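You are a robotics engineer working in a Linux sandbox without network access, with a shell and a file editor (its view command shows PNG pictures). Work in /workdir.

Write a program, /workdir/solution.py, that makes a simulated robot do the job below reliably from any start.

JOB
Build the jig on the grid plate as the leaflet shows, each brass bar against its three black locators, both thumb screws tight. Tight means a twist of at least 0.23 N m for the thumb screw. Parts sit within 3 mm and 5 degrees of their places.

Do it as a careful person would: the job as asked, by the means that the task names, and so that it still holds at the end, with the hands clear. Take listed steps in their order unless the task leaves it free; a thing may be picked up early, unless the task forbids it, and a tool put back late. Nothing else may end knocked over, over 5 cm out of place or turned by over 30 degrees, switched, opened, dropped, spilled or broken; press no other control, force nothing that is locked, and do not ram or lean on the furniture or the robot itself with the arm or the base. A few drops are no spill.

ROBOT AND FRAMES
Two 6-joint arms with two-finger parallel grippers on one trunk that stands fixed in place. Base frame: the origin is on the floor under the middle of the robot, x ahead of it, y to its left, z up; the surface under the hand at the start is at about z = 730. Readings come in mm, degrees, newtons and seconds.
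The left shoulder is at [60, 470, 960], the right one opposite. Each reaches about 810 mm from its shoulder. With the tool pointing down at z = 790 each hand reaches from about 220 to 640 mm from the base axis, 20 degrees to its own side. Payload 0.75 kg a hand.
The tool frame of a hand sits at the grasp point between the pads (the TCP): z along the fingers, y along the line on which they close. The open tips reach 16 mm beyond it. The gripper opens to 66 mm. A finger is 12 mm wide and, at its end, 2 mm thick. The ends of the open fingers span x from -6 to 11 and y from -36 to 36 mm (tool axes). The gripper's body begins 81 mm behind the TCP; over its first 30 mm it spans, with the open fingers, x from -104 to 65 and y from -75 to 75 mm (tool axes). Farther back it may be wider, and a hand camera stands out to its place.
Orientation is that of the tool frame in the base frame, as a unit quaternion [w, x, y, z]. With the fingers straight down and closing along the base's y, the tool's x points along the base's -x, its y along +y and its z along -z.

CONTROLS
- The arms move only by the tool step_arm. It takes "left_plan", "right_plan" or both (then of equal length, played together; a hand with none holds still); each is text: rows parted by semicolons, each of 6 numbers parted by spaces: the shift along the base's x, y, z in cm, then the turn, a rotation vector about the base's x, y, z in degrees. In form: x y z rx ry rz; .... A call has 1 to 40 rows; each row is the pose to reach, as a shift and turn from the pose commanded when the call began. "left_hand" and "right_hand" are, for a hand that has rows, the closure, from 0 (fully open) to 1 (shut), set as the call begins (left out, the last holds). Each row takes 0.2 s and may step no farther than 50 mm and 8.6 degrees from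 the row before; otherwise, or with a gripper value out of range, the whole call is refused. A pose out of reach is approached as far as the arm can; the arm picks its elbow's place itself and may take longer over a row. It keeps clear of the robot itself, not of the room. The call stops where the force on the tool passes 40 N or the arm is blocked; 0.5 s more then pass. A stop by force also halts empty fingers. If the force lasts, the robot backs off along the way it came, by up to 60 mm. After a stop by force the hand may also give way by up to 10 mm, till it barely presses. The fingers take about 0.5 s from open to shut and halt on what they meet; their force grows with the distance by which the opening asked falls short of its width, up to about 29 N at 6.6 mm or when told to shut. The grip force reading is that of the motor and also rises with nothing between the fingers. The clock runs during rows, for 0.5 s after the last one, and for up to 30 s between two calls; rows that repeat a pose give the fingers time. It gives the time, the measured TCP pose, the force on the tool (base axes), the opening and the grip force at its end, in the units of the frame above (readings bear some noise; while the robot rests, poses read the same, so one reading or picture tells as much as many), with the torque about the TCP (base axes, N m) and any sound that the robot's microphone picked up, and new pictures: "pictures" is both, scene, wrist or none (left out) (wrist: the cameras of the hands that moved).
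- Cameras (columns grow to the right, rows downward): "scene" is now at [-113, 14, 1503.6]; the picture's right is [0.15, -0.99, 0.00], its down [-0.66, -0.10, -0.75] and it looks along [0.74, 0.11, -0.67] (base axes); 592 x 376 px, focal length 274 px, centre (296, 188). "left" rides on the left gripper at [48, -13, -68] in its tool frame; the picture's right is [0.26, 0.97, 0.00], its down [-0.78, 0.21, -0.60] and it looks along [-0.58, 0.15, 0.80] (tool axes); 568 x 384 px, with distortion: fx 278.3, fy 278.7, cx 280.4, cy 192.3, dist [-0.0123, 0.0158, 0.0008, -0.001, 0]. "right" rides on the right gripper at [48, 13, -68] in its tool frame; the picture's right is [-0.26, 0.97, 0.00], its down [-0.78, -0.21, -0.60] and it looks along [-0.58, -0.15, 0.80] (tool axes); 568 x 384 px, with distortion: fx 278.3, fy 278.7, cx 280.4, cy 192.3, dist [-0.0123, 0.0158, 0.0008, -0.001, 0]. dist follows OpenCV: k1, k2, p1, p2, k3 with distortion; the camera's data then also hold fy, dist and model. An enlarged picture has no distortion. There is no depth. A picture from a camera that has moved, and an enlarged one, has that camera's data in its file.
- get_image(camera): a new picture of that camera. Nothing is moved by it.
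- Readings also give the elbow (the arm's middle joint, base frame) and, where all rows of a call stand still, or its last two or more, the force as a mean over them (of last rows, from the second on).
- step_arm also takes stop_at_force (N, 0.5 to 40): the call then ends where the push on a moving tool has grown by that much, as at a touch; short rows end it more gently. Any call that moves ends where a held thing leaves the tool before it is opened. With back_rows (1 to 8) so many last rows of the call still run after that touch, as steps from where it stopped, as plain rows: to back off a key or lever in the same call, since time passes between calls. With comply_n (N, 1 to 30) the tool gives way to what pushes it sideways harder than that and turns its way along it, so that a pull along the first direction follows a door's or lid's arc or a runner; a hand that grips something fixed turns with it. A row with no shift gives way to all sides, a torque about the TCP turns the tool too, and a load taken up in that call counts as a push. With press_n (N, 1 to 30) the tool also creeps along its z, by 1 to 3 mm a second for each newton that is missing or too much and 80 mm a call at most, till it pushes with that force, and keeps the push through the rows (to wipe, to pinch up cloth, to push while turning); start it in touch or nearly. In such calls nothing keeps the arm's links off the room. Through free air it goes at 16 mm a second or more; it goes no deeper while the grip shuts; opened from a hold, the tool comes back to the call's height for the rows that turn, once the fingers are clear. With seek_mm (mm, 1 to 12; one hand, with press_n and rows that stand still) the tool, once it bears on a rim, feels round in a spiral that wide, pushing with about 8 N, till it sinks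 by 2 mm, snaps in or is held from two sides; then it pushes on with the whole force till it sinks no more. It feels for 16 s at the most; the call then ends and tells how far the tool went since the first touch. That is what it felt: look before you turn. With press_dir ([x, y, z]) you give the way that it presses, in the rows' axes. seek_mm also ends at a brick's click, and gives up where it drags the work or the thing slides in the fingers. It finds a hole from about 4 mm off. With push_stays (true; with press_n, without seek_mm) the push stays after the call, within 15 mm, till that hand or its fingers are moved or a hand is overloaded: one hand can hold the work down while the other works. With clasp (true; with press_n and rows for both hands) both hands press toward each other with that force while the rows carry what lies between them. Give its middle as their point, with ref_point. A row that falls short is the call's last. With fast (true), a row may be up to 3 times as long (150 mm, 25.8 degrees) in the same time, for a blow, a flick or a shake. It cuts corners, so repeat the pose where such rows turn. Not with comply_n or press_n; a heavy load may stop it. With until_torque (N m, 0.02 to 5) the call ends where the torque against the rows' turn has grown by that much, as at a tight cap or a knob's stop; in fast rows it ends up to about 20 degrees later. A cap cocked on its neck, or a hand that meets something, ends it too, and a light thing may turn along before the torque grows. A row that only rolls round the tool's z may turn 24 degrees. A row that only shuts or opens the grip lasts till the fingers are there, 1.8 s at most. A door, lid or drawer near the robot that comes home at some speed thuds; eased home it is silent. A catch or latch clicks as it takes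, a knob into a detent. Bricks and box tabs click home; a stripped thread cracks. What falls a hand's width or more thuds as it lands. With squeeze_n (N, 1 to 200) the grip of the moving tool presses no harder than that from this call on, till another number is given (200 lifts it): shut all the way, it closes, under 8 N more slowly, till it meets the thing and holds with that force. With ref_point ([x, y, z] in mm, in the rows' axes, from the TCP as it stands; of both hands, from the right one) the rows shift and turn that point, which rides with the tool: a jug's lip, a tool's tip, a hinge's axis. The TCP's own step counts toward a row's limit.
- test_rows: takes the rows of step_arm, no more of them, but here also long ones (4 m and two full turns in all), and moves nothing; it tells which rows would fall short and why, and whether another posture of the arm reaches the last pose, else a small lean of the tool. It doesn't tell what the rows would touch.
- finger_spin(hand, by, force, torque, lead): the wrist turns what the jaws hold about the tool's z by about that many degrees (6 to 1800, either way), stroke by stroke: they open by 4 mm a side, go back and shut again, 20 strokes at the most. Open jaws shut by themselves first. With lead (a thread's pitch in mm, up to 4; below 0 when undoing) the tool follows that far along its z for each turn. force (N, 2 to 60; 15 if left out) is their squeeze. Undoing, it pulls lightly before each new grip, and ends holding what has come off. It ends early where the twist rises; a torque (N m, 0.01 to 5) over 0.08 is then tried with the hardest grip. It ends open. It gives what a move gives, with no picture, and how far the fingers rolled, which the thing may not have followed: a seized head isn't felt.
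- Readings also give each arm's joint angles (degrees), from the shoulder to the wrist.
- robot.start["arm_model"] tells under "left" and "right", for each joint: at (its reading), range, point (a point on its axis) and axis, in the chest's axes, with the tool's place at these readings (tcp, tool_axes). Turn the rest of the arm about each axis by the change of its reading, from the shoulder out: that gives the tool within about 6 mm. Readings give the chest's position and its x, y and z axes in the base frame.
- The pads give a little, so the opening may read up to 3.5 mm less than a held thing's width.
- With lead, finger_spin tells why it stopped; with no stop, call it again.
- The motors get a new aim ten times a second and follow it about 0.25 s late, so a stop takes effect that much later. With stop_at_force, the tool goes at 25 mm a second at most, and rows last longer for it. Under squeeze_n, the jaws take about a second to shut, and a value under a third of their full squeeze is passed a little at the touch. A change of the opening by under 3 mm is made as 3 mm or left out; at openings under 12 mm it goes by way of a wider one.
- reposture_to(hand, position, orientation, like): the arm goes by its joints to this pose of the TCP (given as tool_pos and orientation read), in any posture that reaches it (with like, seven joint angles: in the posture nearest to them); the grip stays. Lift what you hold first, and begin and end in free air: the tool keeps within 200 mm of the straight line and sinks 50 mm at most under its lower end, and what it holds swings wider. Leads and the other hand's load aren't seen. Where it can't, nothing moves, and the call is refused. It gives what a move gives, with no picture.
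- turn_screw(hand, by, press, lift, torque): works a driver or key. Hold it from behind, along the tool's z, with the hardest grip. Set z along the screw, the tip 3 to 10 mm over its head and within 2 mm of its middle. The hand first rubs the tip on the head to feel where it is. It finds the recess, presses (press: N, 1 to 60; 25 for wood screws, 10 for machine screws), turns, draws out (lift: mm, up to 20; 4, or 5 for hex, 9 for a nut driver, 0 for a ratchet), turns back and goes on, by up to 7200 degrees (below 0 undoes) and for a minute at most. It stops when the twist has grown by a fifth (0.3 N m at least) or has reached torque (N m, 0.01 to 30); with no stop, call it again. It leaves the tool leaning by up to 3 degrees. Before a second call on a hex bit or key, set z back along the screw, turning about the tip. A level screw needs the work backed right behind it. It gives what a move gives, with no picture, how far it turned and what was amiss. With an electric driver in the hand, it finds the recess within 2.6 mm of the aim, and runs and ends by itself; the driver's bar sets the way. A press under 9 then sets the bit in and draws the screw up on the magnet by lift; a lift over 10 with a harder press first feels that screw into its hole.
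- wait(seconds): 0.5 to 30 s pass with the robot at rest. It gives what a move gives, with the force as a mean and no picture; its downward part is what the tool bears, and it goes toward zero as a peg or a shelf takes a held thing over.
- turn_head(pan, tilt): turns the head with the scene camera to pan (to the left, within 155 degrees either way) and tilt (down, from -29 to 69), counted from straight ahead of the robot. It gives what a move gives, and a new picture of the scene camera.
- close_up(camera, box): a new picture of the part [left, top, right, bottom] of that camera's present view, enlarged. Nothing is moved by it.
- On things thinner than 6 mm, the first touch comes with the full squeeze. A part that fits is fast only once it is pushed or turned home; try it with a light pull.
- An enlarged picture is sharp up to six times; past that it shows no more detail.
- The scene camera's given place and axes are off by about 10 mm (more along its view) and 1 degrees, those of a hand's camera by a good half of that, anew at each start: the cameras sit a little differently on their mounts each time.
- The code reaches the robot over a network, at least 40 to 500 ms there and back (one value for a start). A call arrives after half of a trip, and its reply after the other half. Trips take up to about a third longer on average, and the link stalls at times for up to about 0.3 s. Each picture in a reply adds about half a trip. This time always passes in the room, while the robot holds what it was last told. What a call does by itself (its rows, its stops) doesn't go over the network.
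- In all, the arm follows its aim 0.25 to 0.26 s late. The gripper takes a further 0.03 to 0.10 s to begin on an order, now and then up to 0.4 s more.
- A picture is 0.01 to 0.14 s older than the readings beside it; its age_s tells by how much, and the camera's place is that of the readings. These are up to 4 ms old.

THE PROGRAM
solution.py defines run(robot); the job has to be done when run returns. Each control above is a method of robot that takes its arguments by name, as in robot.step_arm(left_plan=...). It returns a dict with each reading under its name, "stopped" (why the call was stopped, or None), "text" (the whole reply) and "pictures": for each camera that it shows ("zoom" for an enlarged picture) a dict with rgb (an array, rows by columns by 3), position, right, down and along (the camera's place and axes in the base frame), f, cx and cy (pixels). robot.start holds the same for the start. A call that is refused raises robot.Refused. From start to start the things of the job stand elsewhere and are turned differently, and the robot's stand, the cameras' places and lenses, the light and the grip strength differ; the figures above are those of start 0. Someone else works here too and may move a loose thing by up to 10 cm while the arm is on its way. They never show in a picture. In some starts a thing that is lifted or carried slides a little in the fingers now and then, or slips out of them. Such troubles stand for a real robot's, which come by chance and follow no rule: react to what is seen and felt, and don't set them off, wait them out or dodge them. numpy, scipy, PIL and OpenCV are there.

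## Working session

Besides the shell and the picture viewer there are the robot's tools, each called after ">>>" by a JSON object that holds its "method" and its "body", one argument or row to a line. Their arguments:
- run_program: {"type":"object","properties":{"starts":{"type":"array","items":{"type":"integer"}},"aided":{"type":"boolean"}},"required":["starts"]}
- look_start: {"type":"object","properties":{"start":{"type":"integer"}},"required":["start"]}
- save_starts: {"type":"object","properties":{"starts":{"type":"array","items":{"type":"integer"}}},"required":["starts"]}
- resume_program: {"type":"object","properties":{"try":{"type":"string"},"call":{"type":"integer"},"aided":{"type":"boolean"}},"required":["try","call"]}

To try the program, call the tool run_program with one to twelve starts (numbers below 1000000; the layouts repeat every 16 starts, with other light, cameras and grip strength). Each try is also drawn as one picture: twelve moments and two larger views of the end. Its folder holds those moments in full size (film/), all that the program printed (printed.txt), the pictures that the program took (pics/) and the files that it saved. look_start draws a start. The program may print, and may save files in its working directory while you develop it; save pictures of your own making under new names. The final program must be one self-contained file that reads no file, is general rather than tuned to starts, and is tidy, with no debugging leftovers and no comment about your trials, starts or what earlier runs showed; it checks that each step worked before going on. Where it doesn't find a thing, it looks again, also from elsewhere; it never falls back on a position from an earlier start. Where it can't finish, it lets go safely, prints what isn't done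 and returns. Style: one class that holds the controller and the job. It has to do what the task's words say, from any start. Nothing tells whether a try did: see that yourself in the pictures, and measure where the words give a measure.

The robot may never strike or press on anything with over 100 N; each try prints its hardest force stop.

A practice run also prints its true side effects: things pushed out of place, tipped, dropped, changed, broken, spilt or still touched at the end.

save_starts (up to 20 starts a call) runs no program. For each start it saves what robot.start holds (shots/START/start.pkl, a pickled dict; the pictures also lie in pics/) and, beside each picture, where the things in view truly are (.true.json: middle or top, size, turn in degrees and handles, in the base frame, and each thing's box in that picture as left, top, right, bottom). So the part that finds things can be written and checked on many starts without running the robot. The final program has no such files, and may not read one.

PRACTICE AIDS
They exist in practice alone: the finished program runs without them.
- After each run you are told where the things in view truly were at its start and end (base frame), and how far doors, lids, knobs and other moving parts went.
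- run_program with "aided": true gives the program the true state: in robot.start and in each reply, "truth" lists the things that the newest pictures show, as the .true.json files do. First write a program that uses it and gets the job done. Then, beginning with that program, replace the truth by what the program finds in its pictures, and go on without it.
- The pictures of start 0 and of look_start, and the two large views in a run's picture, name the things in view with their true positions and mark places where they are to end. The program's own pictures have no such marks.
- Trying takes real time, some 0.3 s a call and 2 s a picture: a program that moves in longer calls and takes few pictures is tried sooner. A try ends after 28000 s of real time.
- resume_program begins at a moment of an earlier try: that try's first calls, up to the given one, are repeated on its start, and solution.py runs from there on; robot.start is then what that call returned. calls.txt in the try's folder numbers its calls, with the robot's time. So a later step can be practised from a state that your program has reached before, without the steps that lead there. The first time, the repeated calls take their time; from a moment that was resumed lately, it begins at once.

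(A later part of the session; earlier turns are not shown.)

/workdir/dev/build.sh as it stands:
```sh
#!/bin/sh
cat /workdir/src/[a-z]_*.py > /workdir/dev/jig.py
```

```bash
cd /workdir; cat src/c_vision.py src/d_finder.py
```

```text
# ---------------------------------------------------------------- pictures

def camera_pose(picture):
    left, _, right = np.linalg.svd(np.transpose([picture[axis] for axis in ("right", "down", "along")]))
    return frame(left @ right, picture["position"])


def make_view(picture, pose, white=np.ones(3)):
    """A picture without lens distortion, scaled so that the plate's grey is 1, and its camera."""
    rgb, f, centre = picture["rgb"], picture["f"], np.array([picture["cx"], picture["cy"]])
    if picture.get("dist") is not None and np.any(picture["dist"]):
        ideal, real = (np.array([[f, 0, centre[0]], [0, fy, centre[1]], [0, 0, 1]]) for fy in (f, picture["fy"]))
        rgb = cv2.undistort(rgb, real, np.asarray(picture["dist"], float), None, ideal)
    return Record(rgb=(rgb / white).astype(np.float32), f=f, centre=centre, pose=pose, blockers=[])


def seen_from(view, pose):
    return Record(**{**vars(view), "pose": pose})


def project(view, points):
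    local = (points - view.pose[:3, 3]) @ view.pose[:3, :3]
    return local[..., :2] / np.maximum(local[..., 2:], 5) * view.f + view.centre


def rays(view, pixels):
    flat = (np.asarray(pixels) - view.centre) / view.f
    return unit(np.concatenate([flat, np.ones_like(flat[..., :1])], -1)) @ view.pose[:3, :3].T


def on_level(view, pixels, z):
    ray = rays(view, pixels)
    return view.pose[:3, 3] + ray * ((z - view.pose[2, 3]) / ray[..., 2])[..., None]


def in_picture(view, pixels, margin):
    return ((pixels > margin) & (pixels < np.array(view.rgb.shape[1::-1]) - 1 - margin)).all(-1)


def sample(image, pixels):
    grid = pixels.reshape(len(pixels), -1, 2).astype(np.float32)
    values = cv2.remap(image, grid, None, cv2.INTER_LINEAR, borderMode=cv2.BORDER_REPLICATE)
    return values.reshape(pixels.shape[:-1] + image.shape[2:])


def hole_blobs(view):
    """Middles of the dark round spots on a bright ground."""
    grey = cv2.GaussianBlur(view.rgb.mean(2), (0, 0), 0.6)
    ground = cv2.morphologyEx(grey, cv2.MORPH_CLOSE, np.ones((35, 35), np.uint8))
    ratio = grey / (ground + 1e-3)
    _, labels, stats, _ = cv2.connectedComponentsWithStats((ratio < 0.58).astype(np.uint8))
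    bright, found = 0.35 * np.percentile(ground, 98), []
    for label, (x, y, w, h, area) in enumerate(stats):
        if not 6 <= area <= 900 or not in_picture(view, np.array([[x, y], [x + w, y + h]]), 2).all():
            continue
        window = np.s_[y - 2:y + h + 2, x - 2:x + w + 2]
        spot = cv2.dilate((labels[window] == label).astype(np.uint8), np.ones((3, 3)))
        m = cv2.moments((ramp(ratio[window], 0.85, 0.55) * spot).astype(np.float32))
        spread = np.sqrt(max(m["mu20"] * m["mu02"] - m["mu11"] ** 2, 1e-9)) / m["m00"]
        if ground[window].mean() > bright and m["m00"] > 0.85 * 4 * np.pi * spread:
            found.append((x - 2 + m["m10"] / m["m00"], y - 2 + m["m01"] / m["m00"]))
    return np.reshape(found, (-1, 2))


def match_holes(view, blobs, holes, pose, gates):
    """Moves the camera till the holes lie on the blobs: its pose and the pairs of indices."""
    tree, trial = cKDTree(blobs), seen_from(view, pose)
    lens = np.array([[view.f, 0, view.centre[0]], [0, view.f, view.centre[1]], [0, 0, 1]])
    for gate in gates:
        gap, nearest = tree.query(project(trial, holes))
        used = np.flatnonzero(gap < gate)
        if len(used) < 6:
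            return pose, used[:0], used[:0]
        back = inverse(trial.pose)
        turn, shift = cv2.solvePnPRefineLM(holes[used], blobs[nearest[used]], lens, None,
                                           cv2.Rodrigues(back[:3, :3])[0], back[:3, 3:].copy())
        trial.pose = inverse(frame(cv2.Rodrigues(turn)[0], shift.ravel()))
    return trial.pose, used, nearest[used]


def locate_grid(view, height):
    """The camera's pose over the plate, given its rough pose over a level plate at that height."""
    blobs = hole_blobs(view)
    if len(blobs) < 20:
        return None
    spots = on_level(view, blobs, height)
    tree, best = cKDTree(spots), (0, None)
    for middle in spots:
        ways = spots[abs(length(spots - middle) - 60) < 5] - middle
        for way in ways:
            plate = frame(spin(2, heading(way)), middle)
            stripe = sample(view.rgb, project(view, carry(plate, np.transpose(mesh([-78], range(-90, 91, 20), [0])))))
            score = np.sum(tree.query(carry(plate, PLATE_HOLES))[0] < 6) + 5 * likeness(stripe, "red").mean()
            best = max(best, (score, plate), key=itemgetter(0))
    if best[0] < 30:
        return None
    pose = match_holes(view, blobs, PLATE_HOLES, inverse(best[1]) @ view.pose, (8, 5, 3, 2))[0]
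    pose, used, _ = match_holes(view, blobs, BORES, pose, (6, 4, 2, 1.5))
    return pose if len(used) >= 28 else None


def centre_on_plate(view):
    """Moves the view along with the plate, which may slide a little in its brackets."""
    spots = on_level(view, hole_blobs(view), BORES[0, 2])
    gap, nearest = cKDTree(PLATE_HOLES).query(spots)
    if np.sum(gap < 4) >= 8:
        view.pose = shifted(view.pose, np.median((PLATE_HOLES[nearest] - spots)[gap < 4], 0) * [1, 1, 0])


def search_holes(view, blobs):
    """The camera pose, some degrees from the view's, that best explains which holes and rings are seen."""
    eye, tree, trials = view.pose[:3, 3], cKDTree(blobs), []
    bright = 0.4 * np.percentile(view.rgb, 95)
    marks = (np.vstack(list(RINGED_HOLES.values()))[:, None] + rings([(0, 7.5)], 8)).reshape(-1, 3)

    def rated(pose):
        trial = seen_from(view, match_holes(view, blobs, PLATE_HOLES, pose, (7, 5, 4, 3, 2))[0])
        pixels = project(trial, HOLES)
        met = tree.query(pixels)[0] < 2
        blank = in_picture(view, pixels, 6) & (sample(view.rgb, pixels).mean(1) > bright)
        _, saturation, value = hue_saturation_value(sample(view.rgb, project(trial, marks)))
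        ringed = (saturation > 0.3) & (value > bright) & in_picture(view, project(trial, marks), 0)
        return met.sum() - np.sum(blank & ~met) + ringed.sum() / 4 - length(trial.pose[:3, 3] - eye) / 10, trial.pose

    toward, seen = unit(PLATE_HOLES - eye), rays(view, blobs)
    for ray in seen[np.argsort(length(blobs - np.median(blobs, 0)))[:6]]:
        for hole in toward[toward @ ray > np.cos(14 * DEG)]:
            for roll in np.arange(-12, 13, 3) * DEG:
                turn = Rotation.from_rotvec(hole * roll) * Rotation.from_rotvec(np.cross(ray, hole))
                pose = nudged(view.pose, np.r_[0, 0, 0, turn.as_rotvec()])
                gaps = tree.query(project(seen_from(view, pose), PLATE_HOLES))[0]
                trials.append((np.exp(-gaps ** 2 / 30).sum(), pose))
    poses = [pose for _, pose in sorted(trials, key=itemgetter(0))[-50:]] + [view.pose]
    pose = max(map(rated, poses), key=itemgetter(0))[1]
    return max((rated(shifted(pose, step)) for step in PLATE_HOLES[abs(PLATE_HOLES[:, 1]) < 70]), key=itemgetter(0))[1]


def outline(view, pieces, pose):
    """Points on the visible outline of each piece, with their outward normals in the picture."""
    eye, found = view.pose[:3, 3], []
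    for index, piece in enumerate(pieces):
        corners = carry(pose, piece.points)
        pixels = project(view, corners)
        hull = cv2.convexHull(pixels.astype(np.float32), returnPoints=False)[:, 0]
        sides = pixels[np.roll(hull, -1)] - pixels[hull]
        way = np.r_[0, np.cumsum(length(sides))]
        marks = np.arange(0.5, way[-1], max(2.0, way[-1] / 90))
        side = np.searchsorted(way, marks) - 1
        share = ((marks - way[side]) / (way[side + 1] - way[side]))[:, None]
        points = corners[hull[side]] * (1 - share) + corners[np.roll(hull, -1)[side]] * share
        normals = unit(sides[side]) @ [[0, -1], [1, 0]]
        shown = in_picture(view, project(view, points), 5)
        shown &= ~hidden(eye, points, [([other for other in pieces if other is not piece and other.hides], pose)])
        found.append((points[shown], normals[shown], np.full(shown.sum(), index)))
    points, normals, owner = (np.concatenate(column) for column in zip(*found))
    shown = ~hidden(eye, points, view.blockers, 0.4)
    return points[shown], normals[shown], owner[shown]


def find_edges(view, pixels, normals, colours, reach):
    """Along each normal, the offset of the likeliest edge of a thing of that colour, its weight and its clearness."""
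    steps = np.arange(-reach - 4, reach + 4.1, 0.5)
    lines = pixels[:, None] + steps[:, None] * normals[:, None]
    across = normals[:, None] @ [[0, 1], [-1, 0]]
    profile = sum(sample(view.rgb, lines + k * across) for k in (-1, 0, 1)) / 3
    slope = length(gaussian_filter1d(profile, 1.6, axis=1, order=1))
    contrast = slope / np.sqrt(profile.mean(2) + 0.1)
    member = np.zeros_like(slope)
    for colour in set(colours):
        member[colours == colour] = likeness(profile[colours == colour], colour)
    inside, outside = np.roll(member, 4, 1), np.roll(member, -4, 1)
    before, after = np.roll(slope, 1, 1), np.roll(slope, -1, 1)
    clearness = ramp(contrast, 0.004, 0.012) * contrast / (contrast + 0.015)
    clearness *= (slope >= before) & (slope > after) & (abs(steps) <= reach)
    weight = clearness * (0.1 + 0.9 * inside) * (1 - 0.5 * outside)
    rows, best = np.arange(len(pixels)), np.argmax(weight / (1 + (2 * steps / reach) ** 2), 1)
    fine = 0.25 * (after - before)[rows, best] / np.maximum((2 * slope - before - after)[rows, best], 1e-9)
    return steps[best] + np.clip(fine, -0.25, 0.25), weight[rows, best], clearness[rows, best]


EDGE_BIAS = 0.35  # pixels by which blur and glare may move all edges of an outline inward or outward


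def fit_shape(pieces, pose, views, prior, reaches=(8, 5, 3, 2)):
    """Moves the pieces till their outlines lie on the edges in the views.

    Each view brings its blockers; prior(pose) gives further residuals in units of their spread.
    Returns the pose and how well its outline is borne out, from 0 to 1.
    """
    colours, support = np.array([piece.colour for piece in pieces]), 0.0
    for reach in reaches:
        found = []
        for view in views:
            points, normals, owner = outline(view, pieces, pose)
            if len(points) > 5:
                pixels = project(view, points)
                pull = np.transpose([((project(view, points + 0.1 * axis) - pixels) * normals).sum(1) * 10
                                     for axis in (X, Y, Z)])
                found.append((np.c_[pull, np.cross(points - pose[:3, 3], pull), np.ones(len(pull))],
                              *find_edges(view, pixels, normals, colours[owner], reach)))
        if not found:
            return pose, 0.0
        rows, offsets, weights, clearness = map(np.concatenate, zip(*found))
        strain = prior(pose)
        sizes = np.array([0.1] * 3 + [0.003] * 3)
        bend = np.transpose([(prior(nudged(pose, step)) - strain) / step.sum() for step in np.diag(sizes)] + [0 * strain])
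        damping = np.diag([1 / 15] * 3 + [1 / 0.3] * 3 + [1 / EDGE_BIAS]) ** 2
        step = np.zeros(7)
        for spread in np.geomspace(reach, reach / 5, 4):
            trust = weights / (1 + ((offsets - rows @ step) / spread) ** 2) ** 2 / max(reach / 2, 1) ** 2
            step = np.linalg.solve(rows.T @ (trust[:, None] * rows) + bend.T @ bend + damping,
                                   rows.T @ (trust * offsets) - bend.T @ strain)
        pose = nudged(pose, step[:6])
        met = np.exp(-(offsets - rows @ step) ** 2)
        support = max(np.mean(met * np.minimum(2.5 * weights, 1)), np.mean(met * np.minimum(2.5 * clearness, 1)) - 0.25)
    return pose, support


def hue_saturation_value(rgb):
    red, green, blue = np.moveaxis(rgb, -1, 0)
    value = np.maximum(np.maximum(red, green), blue)
    hue = np.arctan2(np.sqrt(3) * (green - blue), 2 * red - green - blue) / DEG
    return hue, (value - np.minimum(np.minimum(red, green), blue)) / (value + 0.04), value


# Middle and half width of the hue, and the saturation below which it counts for nothing. Brass mirrors its surroundings.
PAINTS = {"blue": [(223, 12, 0.45)], "green": [(131, 28, 0.25)], "red": [(0, 9, 0.42)], "orange": [(23, 8, 0.56)],
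          "brass": [(44, 9, 0.5), (57, 8, 0.22)]}


def likeness(rgb, colour):
    """From 0 to 1, how far these pixels have that colour."""
    hue, saturation, value = hue_saturation_value(rgb)
    if colour in ("finger", "hole"):
        return ramp(value, 0.7, 0.5)
    if colour == "black":
        warm_glow = 0.07 * (abs(hue - 25) < 35) * ramp(value, 0.42, 0.3)
        return ramp(value, 0.62, 0.5) * ramp(saturation * (value + 0.04) - warm_glow, 0.1, 0.06)
    if colour == "steel":
        return ramp(saturation, 0.25, 0.16) * ramp(value, 0.25, 0.42)
    return np.max([ramp(abs(wrap(hue - middle, 360)), width + 5, width) * ramp(saturation, least, least + 0.12)
                   for middle, width, least in PAINTS[colour]], 0)


# ---------------------------------------------------------------- finding parts

def crop(view, point, reach):
    """The part of the view within reach of a point, at about a pixel to the millimetre."""
    sharp = view.f / max((point - view.pose[:3, 3]) @ view.pose[:3, 2], 40)
    scale = min(1.0, 1.1 / sharp)
    half = int(reach * sharp * scale)
    centre = (view.centre - np.round(project(view, point))) * scale + half
    rgb = view.rgb if scale > 0.7 else cv2.GaussianBlur(view.rgb, (0, 0), 0.4 / scale)
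    rgb = cv2.warpAffine(rgb, np.c_[scale * np.eye(2), centre - scale * view.centre], (2 * half, 2 * half))
    return Record(rgb=rgb, f=view.f * scale, centre=centre, pose=view.pose, blockers=view.blockers)


def weigh_colours(view, colours):
    """Gives the view, for each colour, how far each pixel speaks for (1) or against (-1) a part of it."""
    shape, eye = view.rgb.shape[:2], view.pose[:3, 3]
    view.ways = rays(view, np.dstack(np.meshgrid(range(shape[1]), range(shape[0]))))
    ways = view.ways.reshape(-1, 3)
    depth, which, normals = cast(eye, ways, FIXTURES, ORIGIN)
    spots = eye + ways * np.minimum(depth, 3000)[:, None]
    ground = np.array([piece.colour for piece in FIXTURES] + ["none"])[which]
    level = normals[:, 2] > 0.5
    value, expected = view.rgb.max(2).ravel(), np.zeros(len(ways), np.float32)
    for face in [(ground == name) & (level == top) for name in ("grey", "white") for top in (False, True)]:
        expected[face] = np.percentile(value[face], 60) if face.any() else 0
    to_hole = cKDTree(np.vstack([HOLES, BLOCK_HOLES])).query(spots, distance_upper_bound=12)[0]
    marks = {"black": (ground == "black") | (to_hole < 6), "steel": (ground == "black") | (to_hole < 6),
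             "red": distance(spots, [([STRIPE], ORIGIN)], 1.0) < 0,
             **{colour: length(abs(spots) - holes[-1]) < 9.5 for colour, holes in RINGED_HOLES.items()}}
    blind = (value == 0) | (ground == "leaflet") | (ground == "none") | (abs(spots[:, :2]) > [240, 560]).any(1)
    for pieces, pose in view.blockers:
        if pieces is not FIXTURES:
            reach = cast(eye, ways, pieces, pose, 1.0)[0]
            blind |= (reach < depth) & (pieces[0].colour == "finger")
            depth = np.minimum(depth, reach)
    view.depth, view.evidence = depth.reshape(shape), {}
    smooth, patch = cv2.GaussianBlur(view.rgb, (0, 0), 0.6), np.ones((5, 5), np.uint8)
    painted = np.max([likeness(smooth, colour) for colour in PAINTS], 0)
    for colour in colours:
        evidence = likeness(smooth, colour)
        against = (1 - 0.6 * painted) * np.where(ground == "white", 0.6, 1).reshape(shape)
        if colour == "steel":
            expected = expected.reshape(shape)
            low, high = cv2.erode(expected, patch), cv2.dilate(expected, patch)
            plain = np.where(high == 0, 0, ramp(value.reshape(shape) / (low + 1e-3), 0.7, 0.88))
            shady = (high > 0) & (low < 0.8 * high) | (high > 0) & ~level.reshape(shape)
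            against *= np.where(shady, 1 - 0.85 * evidence, 1)
            evidence = evidence * (1 - plain) * ~shady
        evidence = evidence - (1 - evidence) * against
        marked = cv2.dilate(marks.get(colour, blind).reshape(shape).astype(np.uint8), patch[:3, :3]) > 0
        view.evidence[colour] = np.where(blind.reshape(shape) | marked & (evidence > -0.5), 0, evidence).astype(np.float32)
    return view


def attitudes(kind):
    """Turns in which a part may rest, each with a name and how unlikely it is."""
    if not kind.is_round:
        level = [(spin(2, yaw), "level", 0.0) for yaw in np.arange(0, 180, 7.5) * DEG]
        rolled = [(spin(2, yaw) @ spin(0, roll * DEG), "askew", 0.13) for yaw in np.arange(0, 180, 15) * DEG
                  for roll in (-30, 30, 90, -90)]
        return level + rolled
    slopes = [(77, 0.0), (90, 0.0), (104, 0.04), (62, 0.04), (40, 0.08)] if kind is SCREW else [
        (90, 0.02), (112, 0.03), (70, 0.05), (16, 0.05), (42, 0.1)]
    askew = [(spin(2, yaw) @ spin(1, slope * DEG), "askew", cost) for slope, cost in slopes
             for yaw in np.arange(0, 360, 12 if kind is SCREW else 20 if slope > 20 else 45) * DEG]
    return [(np.eye(3), "level", 0.0), (spin(0, np.pi), "inverted", 0.02)] + askew


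def stamp_search(kind, view, pixel, depth, slack):
    """Lays the part's outline in each attitude over the evidence near a pixel; best fits first."""
    eye, found = view.pose[:3, 3], []
    middle = eye + rays(view, pixel) * depth
    half = int(kind.radius * view.f / ((middle - eye) @ view.pose[:3, 2]) * 1.15) + 4
    size = (2 * (half + slack) + 1,) * 2
    move = np.c_[np.eye(2), half + slack - np.asarray(pixel, float)]
    colours = {piece.colour for piece in kind.pieces}
    patches = {colour: cv2.warpAffine(view.evidence[colour], move, size) for colour in colours}
    for turn, stance, cost in attitudes(kind):
        pose = frame(turn, middle - turn @ kind.middle)
        stamps = {colour: np.zeros((2 * half + 1,) * 2, np.float32) for colour in colours}
        for piece in sorted(kind.pieces, key=lambda piece: -length(carry(pose, [piece.middle])[0] - eye)):
            hull = cv2.convexHull(((project(view, carry(pose, piece.points)) - pixel + half) * 16).astype(np.int32))
            for colour in colours:
                cv2.fillConvexPoly(stamps[colour], hull, float(colour == piece.colour), shift=4)
        stamps[kind.colour] -= 0.25 * (cv2.dilate(stamps[kind.colour], np.ones((7, 7))) - stamps[kind.colour])
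        score = sum(cv2.matchTemplate(patches[colour] + (colour != kind.colour) * np.float32(0.4),
                                      stamps[colour], cv2.TM_CCORR) for colour in colours)
        _, best, _, place = cv2.minMaxLoc(score)
        found.append((best * (1 - cost), turn, stance, cost, pixel + np.array(place) - slack))
    return sorted(found, key=lambda entry: -entry[0])


def lay_down(kind, turn, stance, view, pixel, supports):
    """The pose in which the part, brought down along the pixel's ray, comes to rest on the supports."""
    ray = rays(view, pixel)
    heights = np.arange(75, TABLE_TOP, -1.5)
    middles = view.pose[:3, 3] + ray * ((heights - view.pose[2, 3]) / min(ray[2], -0.1))[:, None]
    poses = frame(turn, middles - turn @ kind.middle)
    gaps = distance(carry(poses, kind.skin[::2]), supports, 2.0).min(1)
    free = np.flatnonzero(gaps > -0.7)
    touches = [index for index, after in zip(free, np.r_[free[1:], len(gaps)])
               if after == len(gaps) or gaps[index:after].min() < -3.5] or [0]
    return poses[min(touches, key=lambda index: rest_gaps(kind, poses[index], stance, supports).max() + 0.3 * index)]


def rest_gaps(kind, pose, stance, supports):
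    """How far the part is from resting; unless it stands on an end, its body and both sides of its weight are held up."""
    points = carry(pose, kind.skin)
    gaps = distance(points, supports, 12.0)
    if stance != "askew" and kind.is_round:
        return gaps.min(keepdims=True)
    side = (points - carry(pose, [kind.balance])) @ unit(pose[:3, 2 if stance == "askew" else 0] * [1, 1, 0])
    return np.array([gaps[:len(kind.pieces[0].skin)].min(), (gaps + np.maximum(side, 0)).min(),
                     (gaps + np.maximum(-side, 0)).min()])


def stance_prior(kind, start, stance, supports):
    """What is known of a resting part, as residuals for fit_shape."""
    def prior(pose):
        lean = (pose[:3, 2] - start[:3, 2]) / (25 * DEG if stance == "askew" else 0.5 * DEG)
        if stance == "seated":
            return np.r_[lean, (pose[:3, 3] - start[:3, 3]) / 1.0]
        return np.r_[lean, rest_gaps(kind, pose, stance, supports) / (1.0 if stance == "askew" else 0.3)]
    return prior


def coverage(kind, pose, view):
    """The evidence under the part and the area that it shows (square mm), how well its shading fits, and where."""
    pixels = project(view, carry(pose, kind.skin))
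    low, high = np.maximum(pixels.min(0) - 4, 0).astype(int), np.maximum(pixels.max(0) + 6, 1).astype(int)
    window = np.s_[low[1]:high[1], low[0]:high[0]]
    shape = view.depth[window].shape
    if min(shape) < 3:
        return Record(total=0.0, area=1.0, shading=0.0, window=window, mask=np.zeros(shape, bool))
    depth, which, normals = cast(view.pose[:3, 3], view.ways[window].reshape(-1, 3), kind.pieces, pose)
    which = np.where(depth.reshape(shape) < view.depth[window] + 1.5, which.reshape(shape), -1)
    total = sum((view.evidence[piece.colour][window][which == index] + 0.3 * (piece.colour != kind.colour)).sum()
                for index, piece in enumerate(kind.pieces))
    rim = (cv2.dilate((which >= 0).astype(np.uint8), np.ones((7, 7))) > 0) & (which < 0)
    total -= 0.5 * np.maximum(view.evidence[kind.colour][window][rim], 0).sum()
    core = cv2.erode((which == 0).astype(np.uint8), np.ones((4, 4))) > 0
    shading = 0.0
    if core.sum() > 20:
        light, upward = np.log(view.rgb[window][core].sum(1) + 0.1), normals[core.ravel(), 2]
        shading = np.cov(light, upward)[0, 1] / np.hypot(light.std(), 0.03) / np.hypot(upward.std(), 0.05)
    pixel_area = ((pose[:3, 3] - view.pose[:3, 3]) @ view.pose[:3, 2] / view.f) ** 2
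    telling = max(np.sum((which >= 0) & (view.evidence[kind.colour][window] != 0)), 0.4 * np.sum(which >= 0), 1)
    return Record(total=total * pixel_area, area=telling * pixel_area, shading=shading, window=window, mask=which >= 0)


def locate(kind, view, coarse, pixel, supports, slack=14, guesses=()):
    """The part that best explains the evidence near a pixel of the coarse view, fitted to the sharp one."""
    depth = length(on_level(coarse, pixel, -10) - coarse.pose[:3, 3])
    if guesses:
        depth = length(carry(guesses[0].pose, [kind.middle])[0] - coarse.pose[:3, 3])
    stamps, starts = stamp_search(kind, coarse, pixel, depth, slack), []
    for score, turn, stance, cost, place in stamps:
        fresh = all(turn[:, 2] @ pose[:3, 2] < 0.978 or stance != other for pose, other, _ in starts)
        if fresh and score >= stamps[0][0] - 0.45 * abs(stamps[0][0]) and (len(starts) < 9 or stance != "askew"):
            starts.append((lay_down(kind, turn, stance, coarse, place, supports), stance, cost))
    if kind.is_round:
        holes = BLOCK_HOLES + [0, 0, 15] if kind is SCREW else HOLES
        misses = length(project(coarse, holes + kind.middle) - stamps[0][4])
        starts += [(frame(origin=hole), "seated", -0.03) for hole in holes[misses < 7]]
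    starts += [(guess.pose, guess.stance, guess.cost) for guess in guesses]
    scale, found = max(1.0, 0.6 * view.f / coarse.f), []
    for start, stance, cost in starts:
        pose, support = fit_shape(kind.drawn, start, [view], stance_prior(kind, start, stance, supports),
                                  (5 * scale, 3 * scale, 2 * scale, 2))
        seen, loose = coverage(kind, pose, coarse), length(rest_gaps(kind, pose, stance, supports)) * (stance != "seated")
        score = max(seen.total, 1) * (0.6 + support) * (1 - cost) * (1 + 0.3 * seen.shading) / (1 + (loose / 5) ** 2)
        found.append(Record(kind=kind, pose=pose, stance=stance, cost=cost, support=support,
                            fill=seen.total / seen.area, area=seen.area, shading=seen.shading, score=score))
    return sorted(found, key=lambda part: -part.score)


def take_out(part, view):
    """Removes a part that has been found from the view's evidence, but not what stands before it."""
    seen = coverage(part.kind, part.pose, view)
    if seen.mask.any():
        mask = cv2.dilate(seen.mask.astype(np.uint8), np.ones((4, 4))) > 0
        shown = view.evidence[part.kind.colour][seen.window] > -0.3
        for colour, evidence in view.evidence.items():
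            own = any(piece.colour == colour for piece in part.kind.pieces)
            evidence[seen.window][mask & (shown | own)] = -0.3 if colour == part.kind.colour else -0.05


def find_parts(view, wanted, known, supports, earlier=()):
    """Looks all over the view for so many parts of each kind, besides the known ones; earlier finds are guesses."""
    weigh_colours(view, {kind.colour for kind in KINDS})
    found = []
    for part in known:
        take_out(part, view)
    for kind, count in wanted:
        size = int(0.8 * kind.width * view.f / min(np.median(view.depth), 1500)) | 1
        tried, hits = np.ones(view.depth.shape, np.float32), []
        for _ in range(count + 4):
            paint = np.maximum(view.evidence[kind.colour], 0)
            strength = (cv2.blur(paint, (size, size)) - 0.7 * cv2.blur(paint, (4 * size + 1,) * 2)) * tried
            _, peak, _, pixel = cv2.minMaxLoc(strength)
            if peak < 0.15 or sum(part.fill > 0.55 for part in hits) >= count:
                break
            guesses = [part for part in earlier
                       if part.kind is kind and length(project(view, part.pose[:3, 3]) - pixel) < kind.radius]
            part = locate(kind, view, view, np.array(pixel), supports, int(kind.radius * 0.6) + 4, guesses)[0]
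            cv2.circle(tried, pixel, size // 2, 0, -1)
            if part.fill > 0.2 and part.support > 0.35:
                hits.append(part)
                take_out(part, view)
        found += sorted(hits, key=lambda part: -part.score)[:count]
    return found
```

```bash
cd /workdir; sh dev/build.sh; cat solution.py; cat dev/lg.sh; cat dev/km.py
```

```text
import sys; sys.path.insert(0,'/workdir/dev')
from d import *
def run(robot): full(robot)
#!/bin/sh
# lg.sh RUN from to : log lines by call number
awk -v a=$2 -v z=$3 '{ if (match($0,/c[0-9]+ t/)) n=substr($0,RSTART+1,RLENGTH-3)+0 } n>=a && n<=z' /workdir/runs/$1/log.txt | sed 's/  */ /g' | cut -c1-${4:-150}
import sys,glob,cv2,numpy as np
# km.py RUN cols scale call...   montage of k-pictures
run,cols,sc=sys.argv[1],int(sys.argv[2]),float(sys.argv[3]); ims=[]
for c in sys.argv[4:]:
    r,c=c.split(':') if ':' in c else (run,c)
    for f in sorted(glob.glob('/workdir/runs/%s/k%04d_*.jpg'%(r,int(c)))):
        im=cv2.resize(cv2.imread(f)[::-1,::-1],(int(852*sc),int(576*sc)),interpolation=cv2.INTER_AREA); cv2.putText(im,f.split('/')[-1][1:-4],(3,14),0,.45,(0,255,255),1); ims.append(im)
while len(ims)%cols: ims.append(ims[0]*0)
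cv2.imwrite('/workdir/pics/a.png',np.vstack([np.hstack(ims[i:i+cols]) for i in range(0,len(ims),cols)]))
```

>>> {"method": "run_program", "body": {
  "starts": [26,27,28,16],
  "aided": true
}}

```text
start 26: the program ran to its end; ended at 910 s after 413 calls; force stops 0; side effects: none; picture: runs/030_start26/film.png
truly, at the start (base frame, mm): rest pad middle [428.0, 151.0, 742.0], turned 139.0 degrees; rest pad middle [437.0, 336.0, 742.0], turned -170.0 degrees; locator middle [571.0, 120.0, 763.0], turned -90.0 degrees; locator middle [571.0, 180.0, 763.0], turned -90.0 degrees; locator middle [571.0, 240.0, 763.0], turned -90.0 degrees; heel post middle [461.0, 233.0, 750.0], turned -120.0 degrees; brass bar middle [674.0, 140.0, 750.0], turned -90.0 degrees; strap clamp middle [710.0, 313.0, 748.0], turned -17.0 degrees; rest pad middle [440.0, -422.0, 742.0], turned -100.0 degrees; rest pad middle [438.0, -313.0, 742.0], turned 32.0 degrees; locator middle [571.0, -260.0, 763.0], turned -90.0 degrees; locator middle [571.0, -320.0, 763.0], turned -90.0 degrees; locator middle [538.0, -374.0, 761.0], turned 180.0 degrees; heel post middle [411.0, -370.0, 750.0], turned -105.0 degrees; brass bar middle [674.0, -280.0, 750.0], turned -90.0 degrees; strap clamp middle [726.0, -375.0, 748.0], turned 90.0 degrees
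truly, at the end (base frame, mm): rest pad middle [540.0, -10.0, 762.0], turned 37.0 degrees; rest pad middle [600.0, -11.0, 762.0], turned -144.0 degrees; locator middle [539.0, -41.0, 769.0], turned -90.0 degrees; locator middle [600.0, -41.0, 769.0], turned -143.0 degrees; locator middle [630.0, -11.0, 769.0], turned -75.0 degrees; heel post middle [570.0, 49.0, 770.0], turned -180.0 degrees; brass bar middle [640.0, 150.0, 757.0], turned -89.0 degrees; strap clamp middle [710.0, 313.0, 748.0], turned -17.0 degrees; locator middle [539.0, -100.0, 769.0], turned 21.0 degrees; locator middle [599.0, -101.0, 769.0], turned 7.0 degrees; heel post middle [569.0, -191.0, 770.0], turned -84.0 degrees; brass bar middle [565.0, -130.0, 782.0], turned -90.0 degrees; strap clamp middle [726.0, -375.0, 748.0], turned 90.0 degrees; datum ball middle [509.0, -70.0, 774.0], turned 134.0 degrees; setting post middle [629.0, -71.0, 776.0], turned -169.0 degrees; thumb screw middle [577.0, 383.0, 741.0], turned -134.0 degrees
the pad is not held well
the left arm was stopped in row 6 (left hand): the held thing left the tool; the commanded pose is now the measured one
the brass bar is not where it was
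the brass bar is not where it was
the brass bar is not where it was
the brass bar is not where it was
the brass bar is not where it was
the brass bar is not where it was
the brass bar is not where it was
stopped: gave up on a brass bar
not done: brass bar at (-4, 60) on the plate
not done: strap at (0, 90) on the plate
not done: strap at (0, -90) on the plate
not done: thumb screw at (0, 90) on the plate
not done: thumb screw at (0, -90) on the plate
c413 t910 filled 15 failures 9

start 27: the program ran to its end; ended at 1118 s after 499 calls; force stops 0; side effects: none; picture: runs/030_start27/film.png
truly, at the start (base frame, mm): rest pad middle [374.0, 170.0, 742.0], turned -114.0 degrees; rest pad middle [386.0, 260.0, 742.0], turned -113.0 degrees; locator middle [521.0, 170.0, 763.0], turned -90.0 degrees; locator middle [489.0, 229.0, 763.0], turned -173.0 degrees; locator middle [521.0, 290.0, 763.0], turned -90.0 degrees; heel post middle [404.0, 351.0, 750.0], turned 88.0 degrees; brass bar middle [624.0, 190.0, 750.0], turned -90.0 degrees; strap clamp middle [651.0, 336.0, 748.0], turned 12.0 degrees; rest pad middle [379.0, -150.0, 742.0], turned -143.0 degrees; rest pad middle [380.0, -223.0, 742.0], turned 142.0 degrees; locator middle [521.0, -210.0, 763.0], turned -90.0 degrees; locator middle [407.0, -285.0, 749.0], turned 47.0 degrees; locator middle [424.0, -346.0, 761.0], turned -161.0 degrees; heel post middle [419.0, -429.0, 750.0], turned 69.0 degrees; brass bar middle [624.0, -230.0, 750.0], turned -90.0 degrees; strap clamp middle [684.0, -372.0, 748.0], turned 177.0 degrees
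truly, at the end (base frame, mm): rest pad middle [490.0, 39.0, 762.0], turned -86.0 degrees; rest pad middle [550.0, 39.0, 762.0], turned 126.0 degrees; locator middle [490.0, 9.0, 769.0], turned -152.0 degrees; locator middle [549.0, 9.0, 769.0], turned -99.0 degrees; locator middle [580.0, 39.0, 769.0], turned -27.0 degrees; heel post middle [520.0, 99.0, 770.0], turned -85.0 degrees; brass bar middle [516.0, 39.0, 782.0], turned -90.0 degrees; strap clamp middle [519.0, 69.0, 796.0], turned -90.0 degrees; locator middle [489.0, -50.0, 769.0], turned -154.0 degrees; locator middle [549.0, -51.0, 769.0], turned -171.0 degrees; brass bar middle [515.0, -81.0, 782.0], turned -90.0 degrees; strap clamp middle [519.0, -111.0, 796.0], turned -90.0 degrees; datum ball middle [459.0, -20.0, 774.0], turned 6.0 degrees; setting post middle [579.0, -21.0, 776.0], turned 173.0 degrees; thumb screw middle [520.0, 69.0, 789.0], turned -8.0 degrees; thumb screw middle [519.0, -111.0, 789.0], turned -128.0 degrees
the pad is not where it was
the pad is not where it was
c499 t1118 filled 20 failures 2

start 28: the program ran to its end; ended at 1442 s after 597 calls; force stops 0; side effects: none; picture: runs/030_start28/film.png
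truly, at the start (base frame, mm): rest pad middle [392.0, 0.0, 742.0], turned -41.0 degrees; rest pad middle [385.0, 43.0, 742.0], turned 151.0 degrees; locator middle [521.0, 170.0, 763.0], turned -90.0 degrees; locator middle [521.0, 230.0, 763.0], turned -90.0 degrees; locator middle [521.0, 290.0, 763.0], turned -90.0 degrees; heel post middle [411.0, 215.0, 750.0], turned -104.0 degrees; brass bar middle [575.0, 200.0, 750.0], turned 170.0 degrees; strap clamp middle [700.0, 276.0, 748.0], turned 122.0 degrees; rest pad middle [363.0, -193.0, 742.0], turned -165.0 degrees; rest pad middle [393.0, -98.0, 742.0], turned 5.0 degrees; locator middle [521.0, -210.0, 763.0], turned -90.0 degrees; locator middle [521.0, -270.0, 763.0], turned -90.0 degrees; locator middle [521.0, -330.0, 763.0], turned -90.0 degrees; heel post middle [387.0, -266.0, 750.0], turned -24.0 degrees; brass bar middle [624.0, -230.0, 750.0], turned -90.0 degrees; strap clamp middle [673.0, -311.0, 748.0], turned 76.0 degrees
truly, at the end (base frame, mm): rest pad middle [489.0, 40.0, 762.0], turned -134.0 degrees; rest pad middle [550.0, 40.0, 762.0], turned 126.0 degrees; locator middle [489.0, 10.0, 769.0], turned 153.0 degrees; locator middle [549.0, 10.0, 769.0], turned 53.0 degrees; locator middle [580.0, 40.0, 769.0], turned -126.0 degrees; heel post middle [520.0, 100.0, 770.0], turned -158.0 degrees; brass bar middle [516.0, 40.0, 782.0], turned -90.0 degrees; strap clamp middle [519.0, 69.0, 796.0], turned 90.0 degrees; locator middle [489.0, -50.0, 769.0], turned -145.0 degrees; locator middle [549.0, -50.0, 769.0], turned -24.0 degrees; locator middle [579.0, -80.0, 769.0], turned -46.0 degrees; brass bar middle [516.0, -80.0, 782.0], turned -90.0 degrees; strap clamp middle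 [520.0, -111.0, 796.0], turned 90.0 degrees; datum ball middle [459.0, -20.0, 774.0], turned 112.0 degrees; setting post middle [579.0, -20.0, 776.0], turned -124.0 degrees; thumb screw middle [520.0, 70.0, 789.0], turned 36.0 degrees
the left arm was stopped in row 12 (left hand): the held thing left the tool; the commanded pose is now the measured one
the right arm was stopped in row 5 (right hand): the held thing left the tool; the commanded pose is now the measured one
the right arm was stopped in row 6 (right hand): the held thing left the tool; the commanded pose is now the measured one
the thumb screw is not seen in its place
the thumb screw is not seen in its place
the thumb screw is not seen in its place
the thumb screw is not seen in its place
the thumb screw is not seen in its place
the thumb screw is not seen in its place
the thumb screw is not seen in its place
the thumb screw is not seen in its place
stopped: gave up on a thumb screw
not done: thumb screw at (0, -90) on the plate
c597 t1440 filled 19 failures 11

start 16: the program ran to its end; ended at 1434 s after 628 calls; force stops 0; side effects: none; picture: runs/030_start16/film.png
truly, at the start (base frame, mm): rest pad middle [455.0, -23.0, 742.0], turned -11.0 degrees; rest pad middle [454.0, 86.0, 742.0], turned -10.0 degrees; locator middle [571.0, 170.0, 763.0], turned -90.0 degrees; locator middle [571.0, 230.0, 763.0], turned -90.0 degrees; locator middle [571.0, 290.0, 763.0], turned -90.0 degrees; heel post middle [464.0, 392.0, 750.0], turned -38.0 degrees; brass bar middle [674.0, 190.0, 750.0], turned -90.0 degrees; strap clamp middle [689.0, 250.0, 748.0], turned 22.0 degrees; rest pad middle [503.0, -426.0, 742.0], turned -165.0 degrees; rest pad middle [471.0, -193.0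, 754.0], turned -78.0 degrees; locator middle [571.0, -210.0, 763.0], turned -90.0 degrees; locator middle [571.0, -270.0, 763.0], turned -90.0 degrees; locator middle [462.0, -346.0, 749.0], turned -46.0 degrees; heel post middle [440.0, -413.0, 750.0], turned -176.0 degrees; brass bar middle [674.0, -230.0, 750.0], turned -90.0 degrees; strap clamp middle [651.0, -354.0, 748.0], turned 140.0 degrees
truly, at the end (base frame, mm): rest pad middle [540.0, 40.0, 762.0], turned -45.0 degrees; rest pad middle [600.0, 39.0, 762.0], turned -37.0 degrees; locator middle [540.0, 9.0, 769.0], turned -150.0 degrees; locator middle [600.0, 9.0, 769.0], turned -135.0 degrees; locator middle [630.0, 39.0, 769.0], turned -135.0 degrees; heel post middle [570.0, 99.0, 770.0], turned -137.0 degrees; brass bar middle [566.0, 39.0, 782.0], turned -90.0 degrees; strap clamp middle [570.0, 68.0, 796.0], turned -89.0 degrees; locator middle [540.0, -51.0, 769.0], turned -33.0 degrees; locator middle [599.0, -51.0, 769.0], turned -44.0 degrees; locator middle [629.0, -81.0, 769.0], turned -10.0 degrees; brass bar middle [565.0, -80.0, 782.0], turned -90.0 degrees; strap clamp middle [569.0, -111.0, 796.0], turned -89.0 degrees; datum ball middle [510.0, -20.0, 774.0], turned 133.0 degrees; setting post middle [629.0, -21.0, 776.0], turned -94.0 degrees; thumb screw middle [570.0, 69.0, 789.0], turned -96.0 degrees
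the left arm was stopped in row 6 (left hand): the held thing left the tool; the commanded pose is now the measured one
the thumb screw is not where it was
c628 t1433 filled 20 failures 2
```

```bash
cd /workdir; grep -n "FILL\|FAILED\|STOP" runs/030_start26/log.txt | tail -32 | cut -c1-140; sh dev/lg.sh 030_start26 318 365
```

```text
37:c60 t138 FAILED the pad is not held well
40:c77 t159 FILL pad (30.0 -60.0 0.0)
50:c93 t202 FILL pad (-30.0 60.0 0.0)
58:c107 t236 FILL pad (-30.0 -60.0 0.0)
67:c127 t272 FILL locator (60.0 60.0 0.0)
75:c142 t313 FILL locator (60.0 -60.0 0.0)
83:c160 t351 FILL locator (30.0 30.0 0.0)
91:c179 t391 FILL locator (30.0 -30.0 0.0)
99:c196 t429 FILL locator (-30.0 30.0 0.0)
107:c214 t467 FILL locator (-30.0 -30.0 0.0)
116:c237 t507 FILL red pin (60.0 0.0 0.0)
124:c253 t548 FILL datum ball (-60.0 0.0 0.0)
132:c271 t587 FILL heel post (0.0 120.0 0.0)
140:c285 t620 FILL heel post (0.0 -120.0 0.0)
149:c307 t659 FILL brass bar (-4.0 60.0 12.0)
154:      c315 t688 STOP the left arm was stopped in row 6 (left hand): the held thing left the tool; the commanded
155:c315 t688 FAILED the left arm was stopped in row 6 (left hand): the held thing left the tool; the commanded pose is now the measured one
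158:c322 t692 FILL brass bar (-4.0 60.0 12.0)
163:c324 t712 FAILED the brass bar is not where it was
166:c333 t721 FILL brass bar (-4.0 -60.0 12.0)
173:c346 t756 FILL brass bar (-4.0 60.0 12.0)
178:c349 t772 FAILED the brass bar is not where it was
182:c358 t780 FILL brass bar (-4.0 60.0 12.0)
187:c360 t797 FAILED the brass bar is not where it was
191:c369 t805 FILL brass bar (-4.0 60.0 12.0)
196:c371 t823 FAILED the brass bar is not where it was
200:c380 t831 FILL brass bar (-4.0 60.0 12.0)
205:c382 t849 FAILED the brass bar is not where it was
209:c391 t857 FILL brass bar (-4.0 60.0 12.0)
214:c393 t875 FAILED the brass bar is not where it was
218:c402 t883 FILL brass bar (-4.0 60.0 12.0)
223:c404 t902 FAILED the brass bar is not where it was
c322 t692 survey 6.2s 20
 brass bar [ 71.1 222.5 -20. ] t0 y-1 level f0.77 s0.70
c322 t692 FILL brass bar (-4.0 60.0 12.0)
 c322 t692 seek brass bar (71.1 222.5 -12.0)
 c323 t704 look brass bar [ 72. 218.3 -20. ] t0 y3 level f0.88 s0.64 d (-12.4 -0.7 -0.0) 0.5s
 plan left c6.7 tilt40 az3 op50 via (-185.0 0.0 -32.0)level 3.0s
 c324 t712 look brass bar [ 84.5 227.4 -20. ] t0 y-2 level f0.76 s0.27 d (12.6 9.2 -0.0) 0.5s
c324 t712 FAILED the brass bar is not where it was
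c333 t721 survey 6.8s 20
 brass bar [ 71.1 222.4 -20. ] t0 y-0 level f0.77 s0.72
c333 t721 FILL brass bar (-4.0 -60.0 12.0)
 plan right c0.3 tilt35 az0 op50 direct 0.2s
 c334 t732 look brass bar [ 105.2 -209.2 -20.1] t0 y-0 level f0.85 s0.71 d (0.5 0.6 -0.3) 0.5s
 plan right c1.8 tilt40 az-0 op50 direct 0.2s
 c338 t741 hand s0.60 w31.5 (-0.1 0.4 -0.9) 0.2deg
 c339 t744 hand s0.56 w31.5 (0.9 0.0 -0.1) 0.4deg
 c346 t756 look brass bar [ -3.1 -59.9 12.1] t1 y-0 level f0.87 s0.80 d (-0.9 -1.1 0.4) 0.5s
c346 t756 FILL brass bar (-4.0 60.0 12.0)
 c346 t756 seek brass bar (71.1 222.5 -12.0)
 c348 t765 look brass bar [ 77.6 220.3 -20. ] t0 y2 level f0.67 s0.62 d (-0.2 -0.0 0.0) 0.3s
 plan left c6.8 tilt40 az2 op50 via (-185.0 0.0 -32.0)level 2.9s
 c349 t772 look brass bar [ 82. 225.9 -20. ] t0 y-1 level f0.80 s0.26 d (4.4 5.6 -0.0) 0.4s
c349 t772 FAILED the brass bar is not where it was
 in_place True brass bar [ -4. -59.8 12. ] t0 y-0 level f0.87 s0.80
c358 t780 survey 5.2s 20
 brass bar [ 71.1 222.4 -20. ] t0 y-0 level f0.77 s0.71
c358 t780 FILL brass bar (-4.0 60.0 12.0)
 c358 t780 seek brass bar (71.1 222.4 -12.0)
 c359 t790 look brass bar [ 77.7 219.5 -19.9] t0 y3 level f0.67 s0.54 d (-2.2 -0.1 0.0) 0.3s
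 plan left c6.9 tilt40 az3 op50 via (-185.0 0.0 -32.0)level 2.8s
 c360 t797 look brass bar [ 82.7 227.3 -20. ] t0 y-1 level f0.79 s0.25 d (4.9 7.8 -0.0) 0.4s
c360 t797 FAILED the brass bar is not where it was
 in_place True brass bar [ -4. -59.8 12. ] t0 y-0 level f0.87 s0.80
```

```bash
cd /workdir; grep -n "FILL\|FAILED\|STOP" runs/030_start28/log.txt | tail -32 | cut -c1-140; ls runs/030_start28/*.jpg | tail -30
```

```text
98:c177 t423 FAILED the right arm was stopped in row 5 (right hand): the held thing left the tool; the commanded pose is now the measured on
100:c185 t428 FILL locator (30.0 -30.0 0.0)
110:c203 t479 FILL locator (-30.0 30.0 0.0)
118:c223 t524 FILL locator (-30.0 -30.0 0.0)
128:c253 t579 FILL red pin (60.0 0.0 0.0)
136:c270 t623 FILL datum ball (-60.0 0.0 0.0)
144:c289 t668 FILL heel post (0.0 120.0 0.0)
152:c305 t705 FILL heel post (0.0 -120.0 0.0)
161:c328 t750 FILL brass bar (-4.0 60.0 12.0)
168:c345 t794 FILL brass bar (-4.0 -60.0 12.0)
178:c367 t835 FILL strap (0.0 90.0 28.0)
185:c380 t870 FILL strap (0.0 -90.0 28.0)
189:      c387 t889 STOP the right arm was stopped in row 6 (right hand): the held thing left the tool; the command
190:c387 t889 FAILED the right arm was stopped in row 6 (right hand): the held thing left the tool; the commanded pose is now the measured o
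196:c395 t895 FILL strap (0.0 -90.0 28.0)
218:c418 t948 FILL thumb screw (0.0 90.0 40.0)
254:c472 t1165 FILL thumb screw (0.0 -90.0 40.0)
263:c497 t1229 FAILED the thumb screw is not seen in its place
270:c506 t1237 FILL thumb screw (0.0 -90.0 40.0)
272:c510 t1258 FAILED the thumb screw is not seen in its place
279:c519 t1266 FILL thumb screw (0.0 -90.0 40.0)
281:c523 t1287 FAILED the thumb screw is not seen in its place
288:c532 t1295 FILL thumb screw (0.0 -90.0 40.0)
290:c536 t1316 FAILED the thumb screw is not seen in its place
297:c545 t1324 FILL thumb screw (0.0 -90.0 40.0)
299:c549 t1345 FAILED the thumb screw is not seen in its place
306:c558 t1353 FILL thumb screw (0.0 -90.0 40.0)
308:c562 t1374 FAILED the thumb screw is not seen in its place
315:c571 t1382 FILL thumb screw (0.0 -90.0 40.0)
317:c575 t1403 FAILED the thumb screw is not seen in its place
324:c584 t1411 FILL thumb screw (0.0 -90.0 40.0)
326:c588 t1432 FAILED the thumb screw is not seen in its place
runs/030_start28/k0450_head.jpg
runs/030_start28/k0452_head.jpg
runs/030_start28/k0454_head.jpg
runs/030_start28/k0456_head.jpg
runs/030_start28/k0458_head.jpg
runs/030_start28/k0460_head.jpg
runs/030_start28/k0462_head.jpg
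runs/030_start28/k0465_head.jpg
runs/030_start28/k0467_head.jpg
runs/030_start28/k0469_head.jpg
runs/030_start28/k0474_look.jpg
runs/030_start28/k0479_hand.jpg
runs/030_start28/k0480_hand.jpg
runs/030_start28/k0480_look.jpg
runs/030_start28/k0497_head.jpg
runs/030_start28/k0506_survey.jpg
runs/030_start28/k0510_head.jpg
runs/030_start28/k0519_survey.jpg
runs/030_start28/k0523_head.jpg
runs/030_start28/k0532_survey.jpg
runs/030_start28/k0536_head.jpg
runs/030_start28/k0545_survey.jpg
runs/030_start28/k0549_head.jpg
runs/030_start28/k0558_survey.jpg
runs/030_start28/k0562_head.jpg
runs/030_start28/k0571_survey.jpg
runs/030_start28/k0575_head.jpg
runs/030_start28/k0584_survey.jpg
runs/030_start28/k0588_head.jpg
runs/030_start28/k0597_survey.jpg
```

```bash
cd /workdir; python3 dev/km.py 030_start26 2 0.7 323 324 348 349; cp pics/a.png pics/b.png; sh dev/lg.sh 030_start28 472 510;  python3 dev/km.py 030_start28 2 0.7 469 480 497 510
```

```text
c472 t1165 FILL thumb screw (0.0 -90.0 40.0)
 plan right c0.0 tilt10 az2 op48 direct 0.8s
 c474 t1173 look thumb screw [ 1.2 -370.5 25.8] t0 y-15 seated f0.54 s0.80 d (-0.3 -0.5 -0.6) 0.6s
 plan right c0.5 tilt15 az3 op48 direct 0.8s
 c479 t1185 hand s0.65 w28.8 (2.0 0.0 -1.9) 1.1deg
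 c480 t1188 hand s0.52 w28.8 (8.0 0.7 2.4) 40.4deg
 c480 t1188 look strap [ 1.2 -91.5 28. ] t0 y90 level f0.84 s0.80 d (0.1 -0.1 0.0) 0.6s
 c485 t1203 entered after 5
 c496 t1224 stroke n19 3.2s Tz 0.14 g 0.0 F (-13.0 -11.5 1.0) miss (0.6 1.0 2.4) 0.1deg
c497 t1229 FAILED the thumb screw is not seen in its place
 in_place False thumb screw [ 0. -90. 44.] t0 y0 seated f0.54 s0.80
c506 t1237 survey 4.8s 20
 in_place True brass bar [-3.7 59.7 12. ] t0 y0 level f0.86 s0.77
 in_place True brass bar [ -3.7 -59.8 12. ] t0 y-0 level f0.84 s0.80
 in_place True strap [-0.5 89.3 28. ] t0 y90 level f0.80 s0.73
 in_place True strap [ 0.7 -91.6 28. ] t0 y90 level f0.84 s0.80
c506 t1237 FILL thumb screw (0.0 -90.0 40.0)
 c509 t1253 stroke n19 3.1s Tz 0.17 g 0.1 F (-15.8 -14.8 0.1) miss (0.1 -0.8 0.7) -0.0deg
c510 t1258 FAILED the thumb screw is not seen in its place
 in_place False thumb screw [ 0. -90. 44.] t0 y0 seated f0.54 s0.80
```

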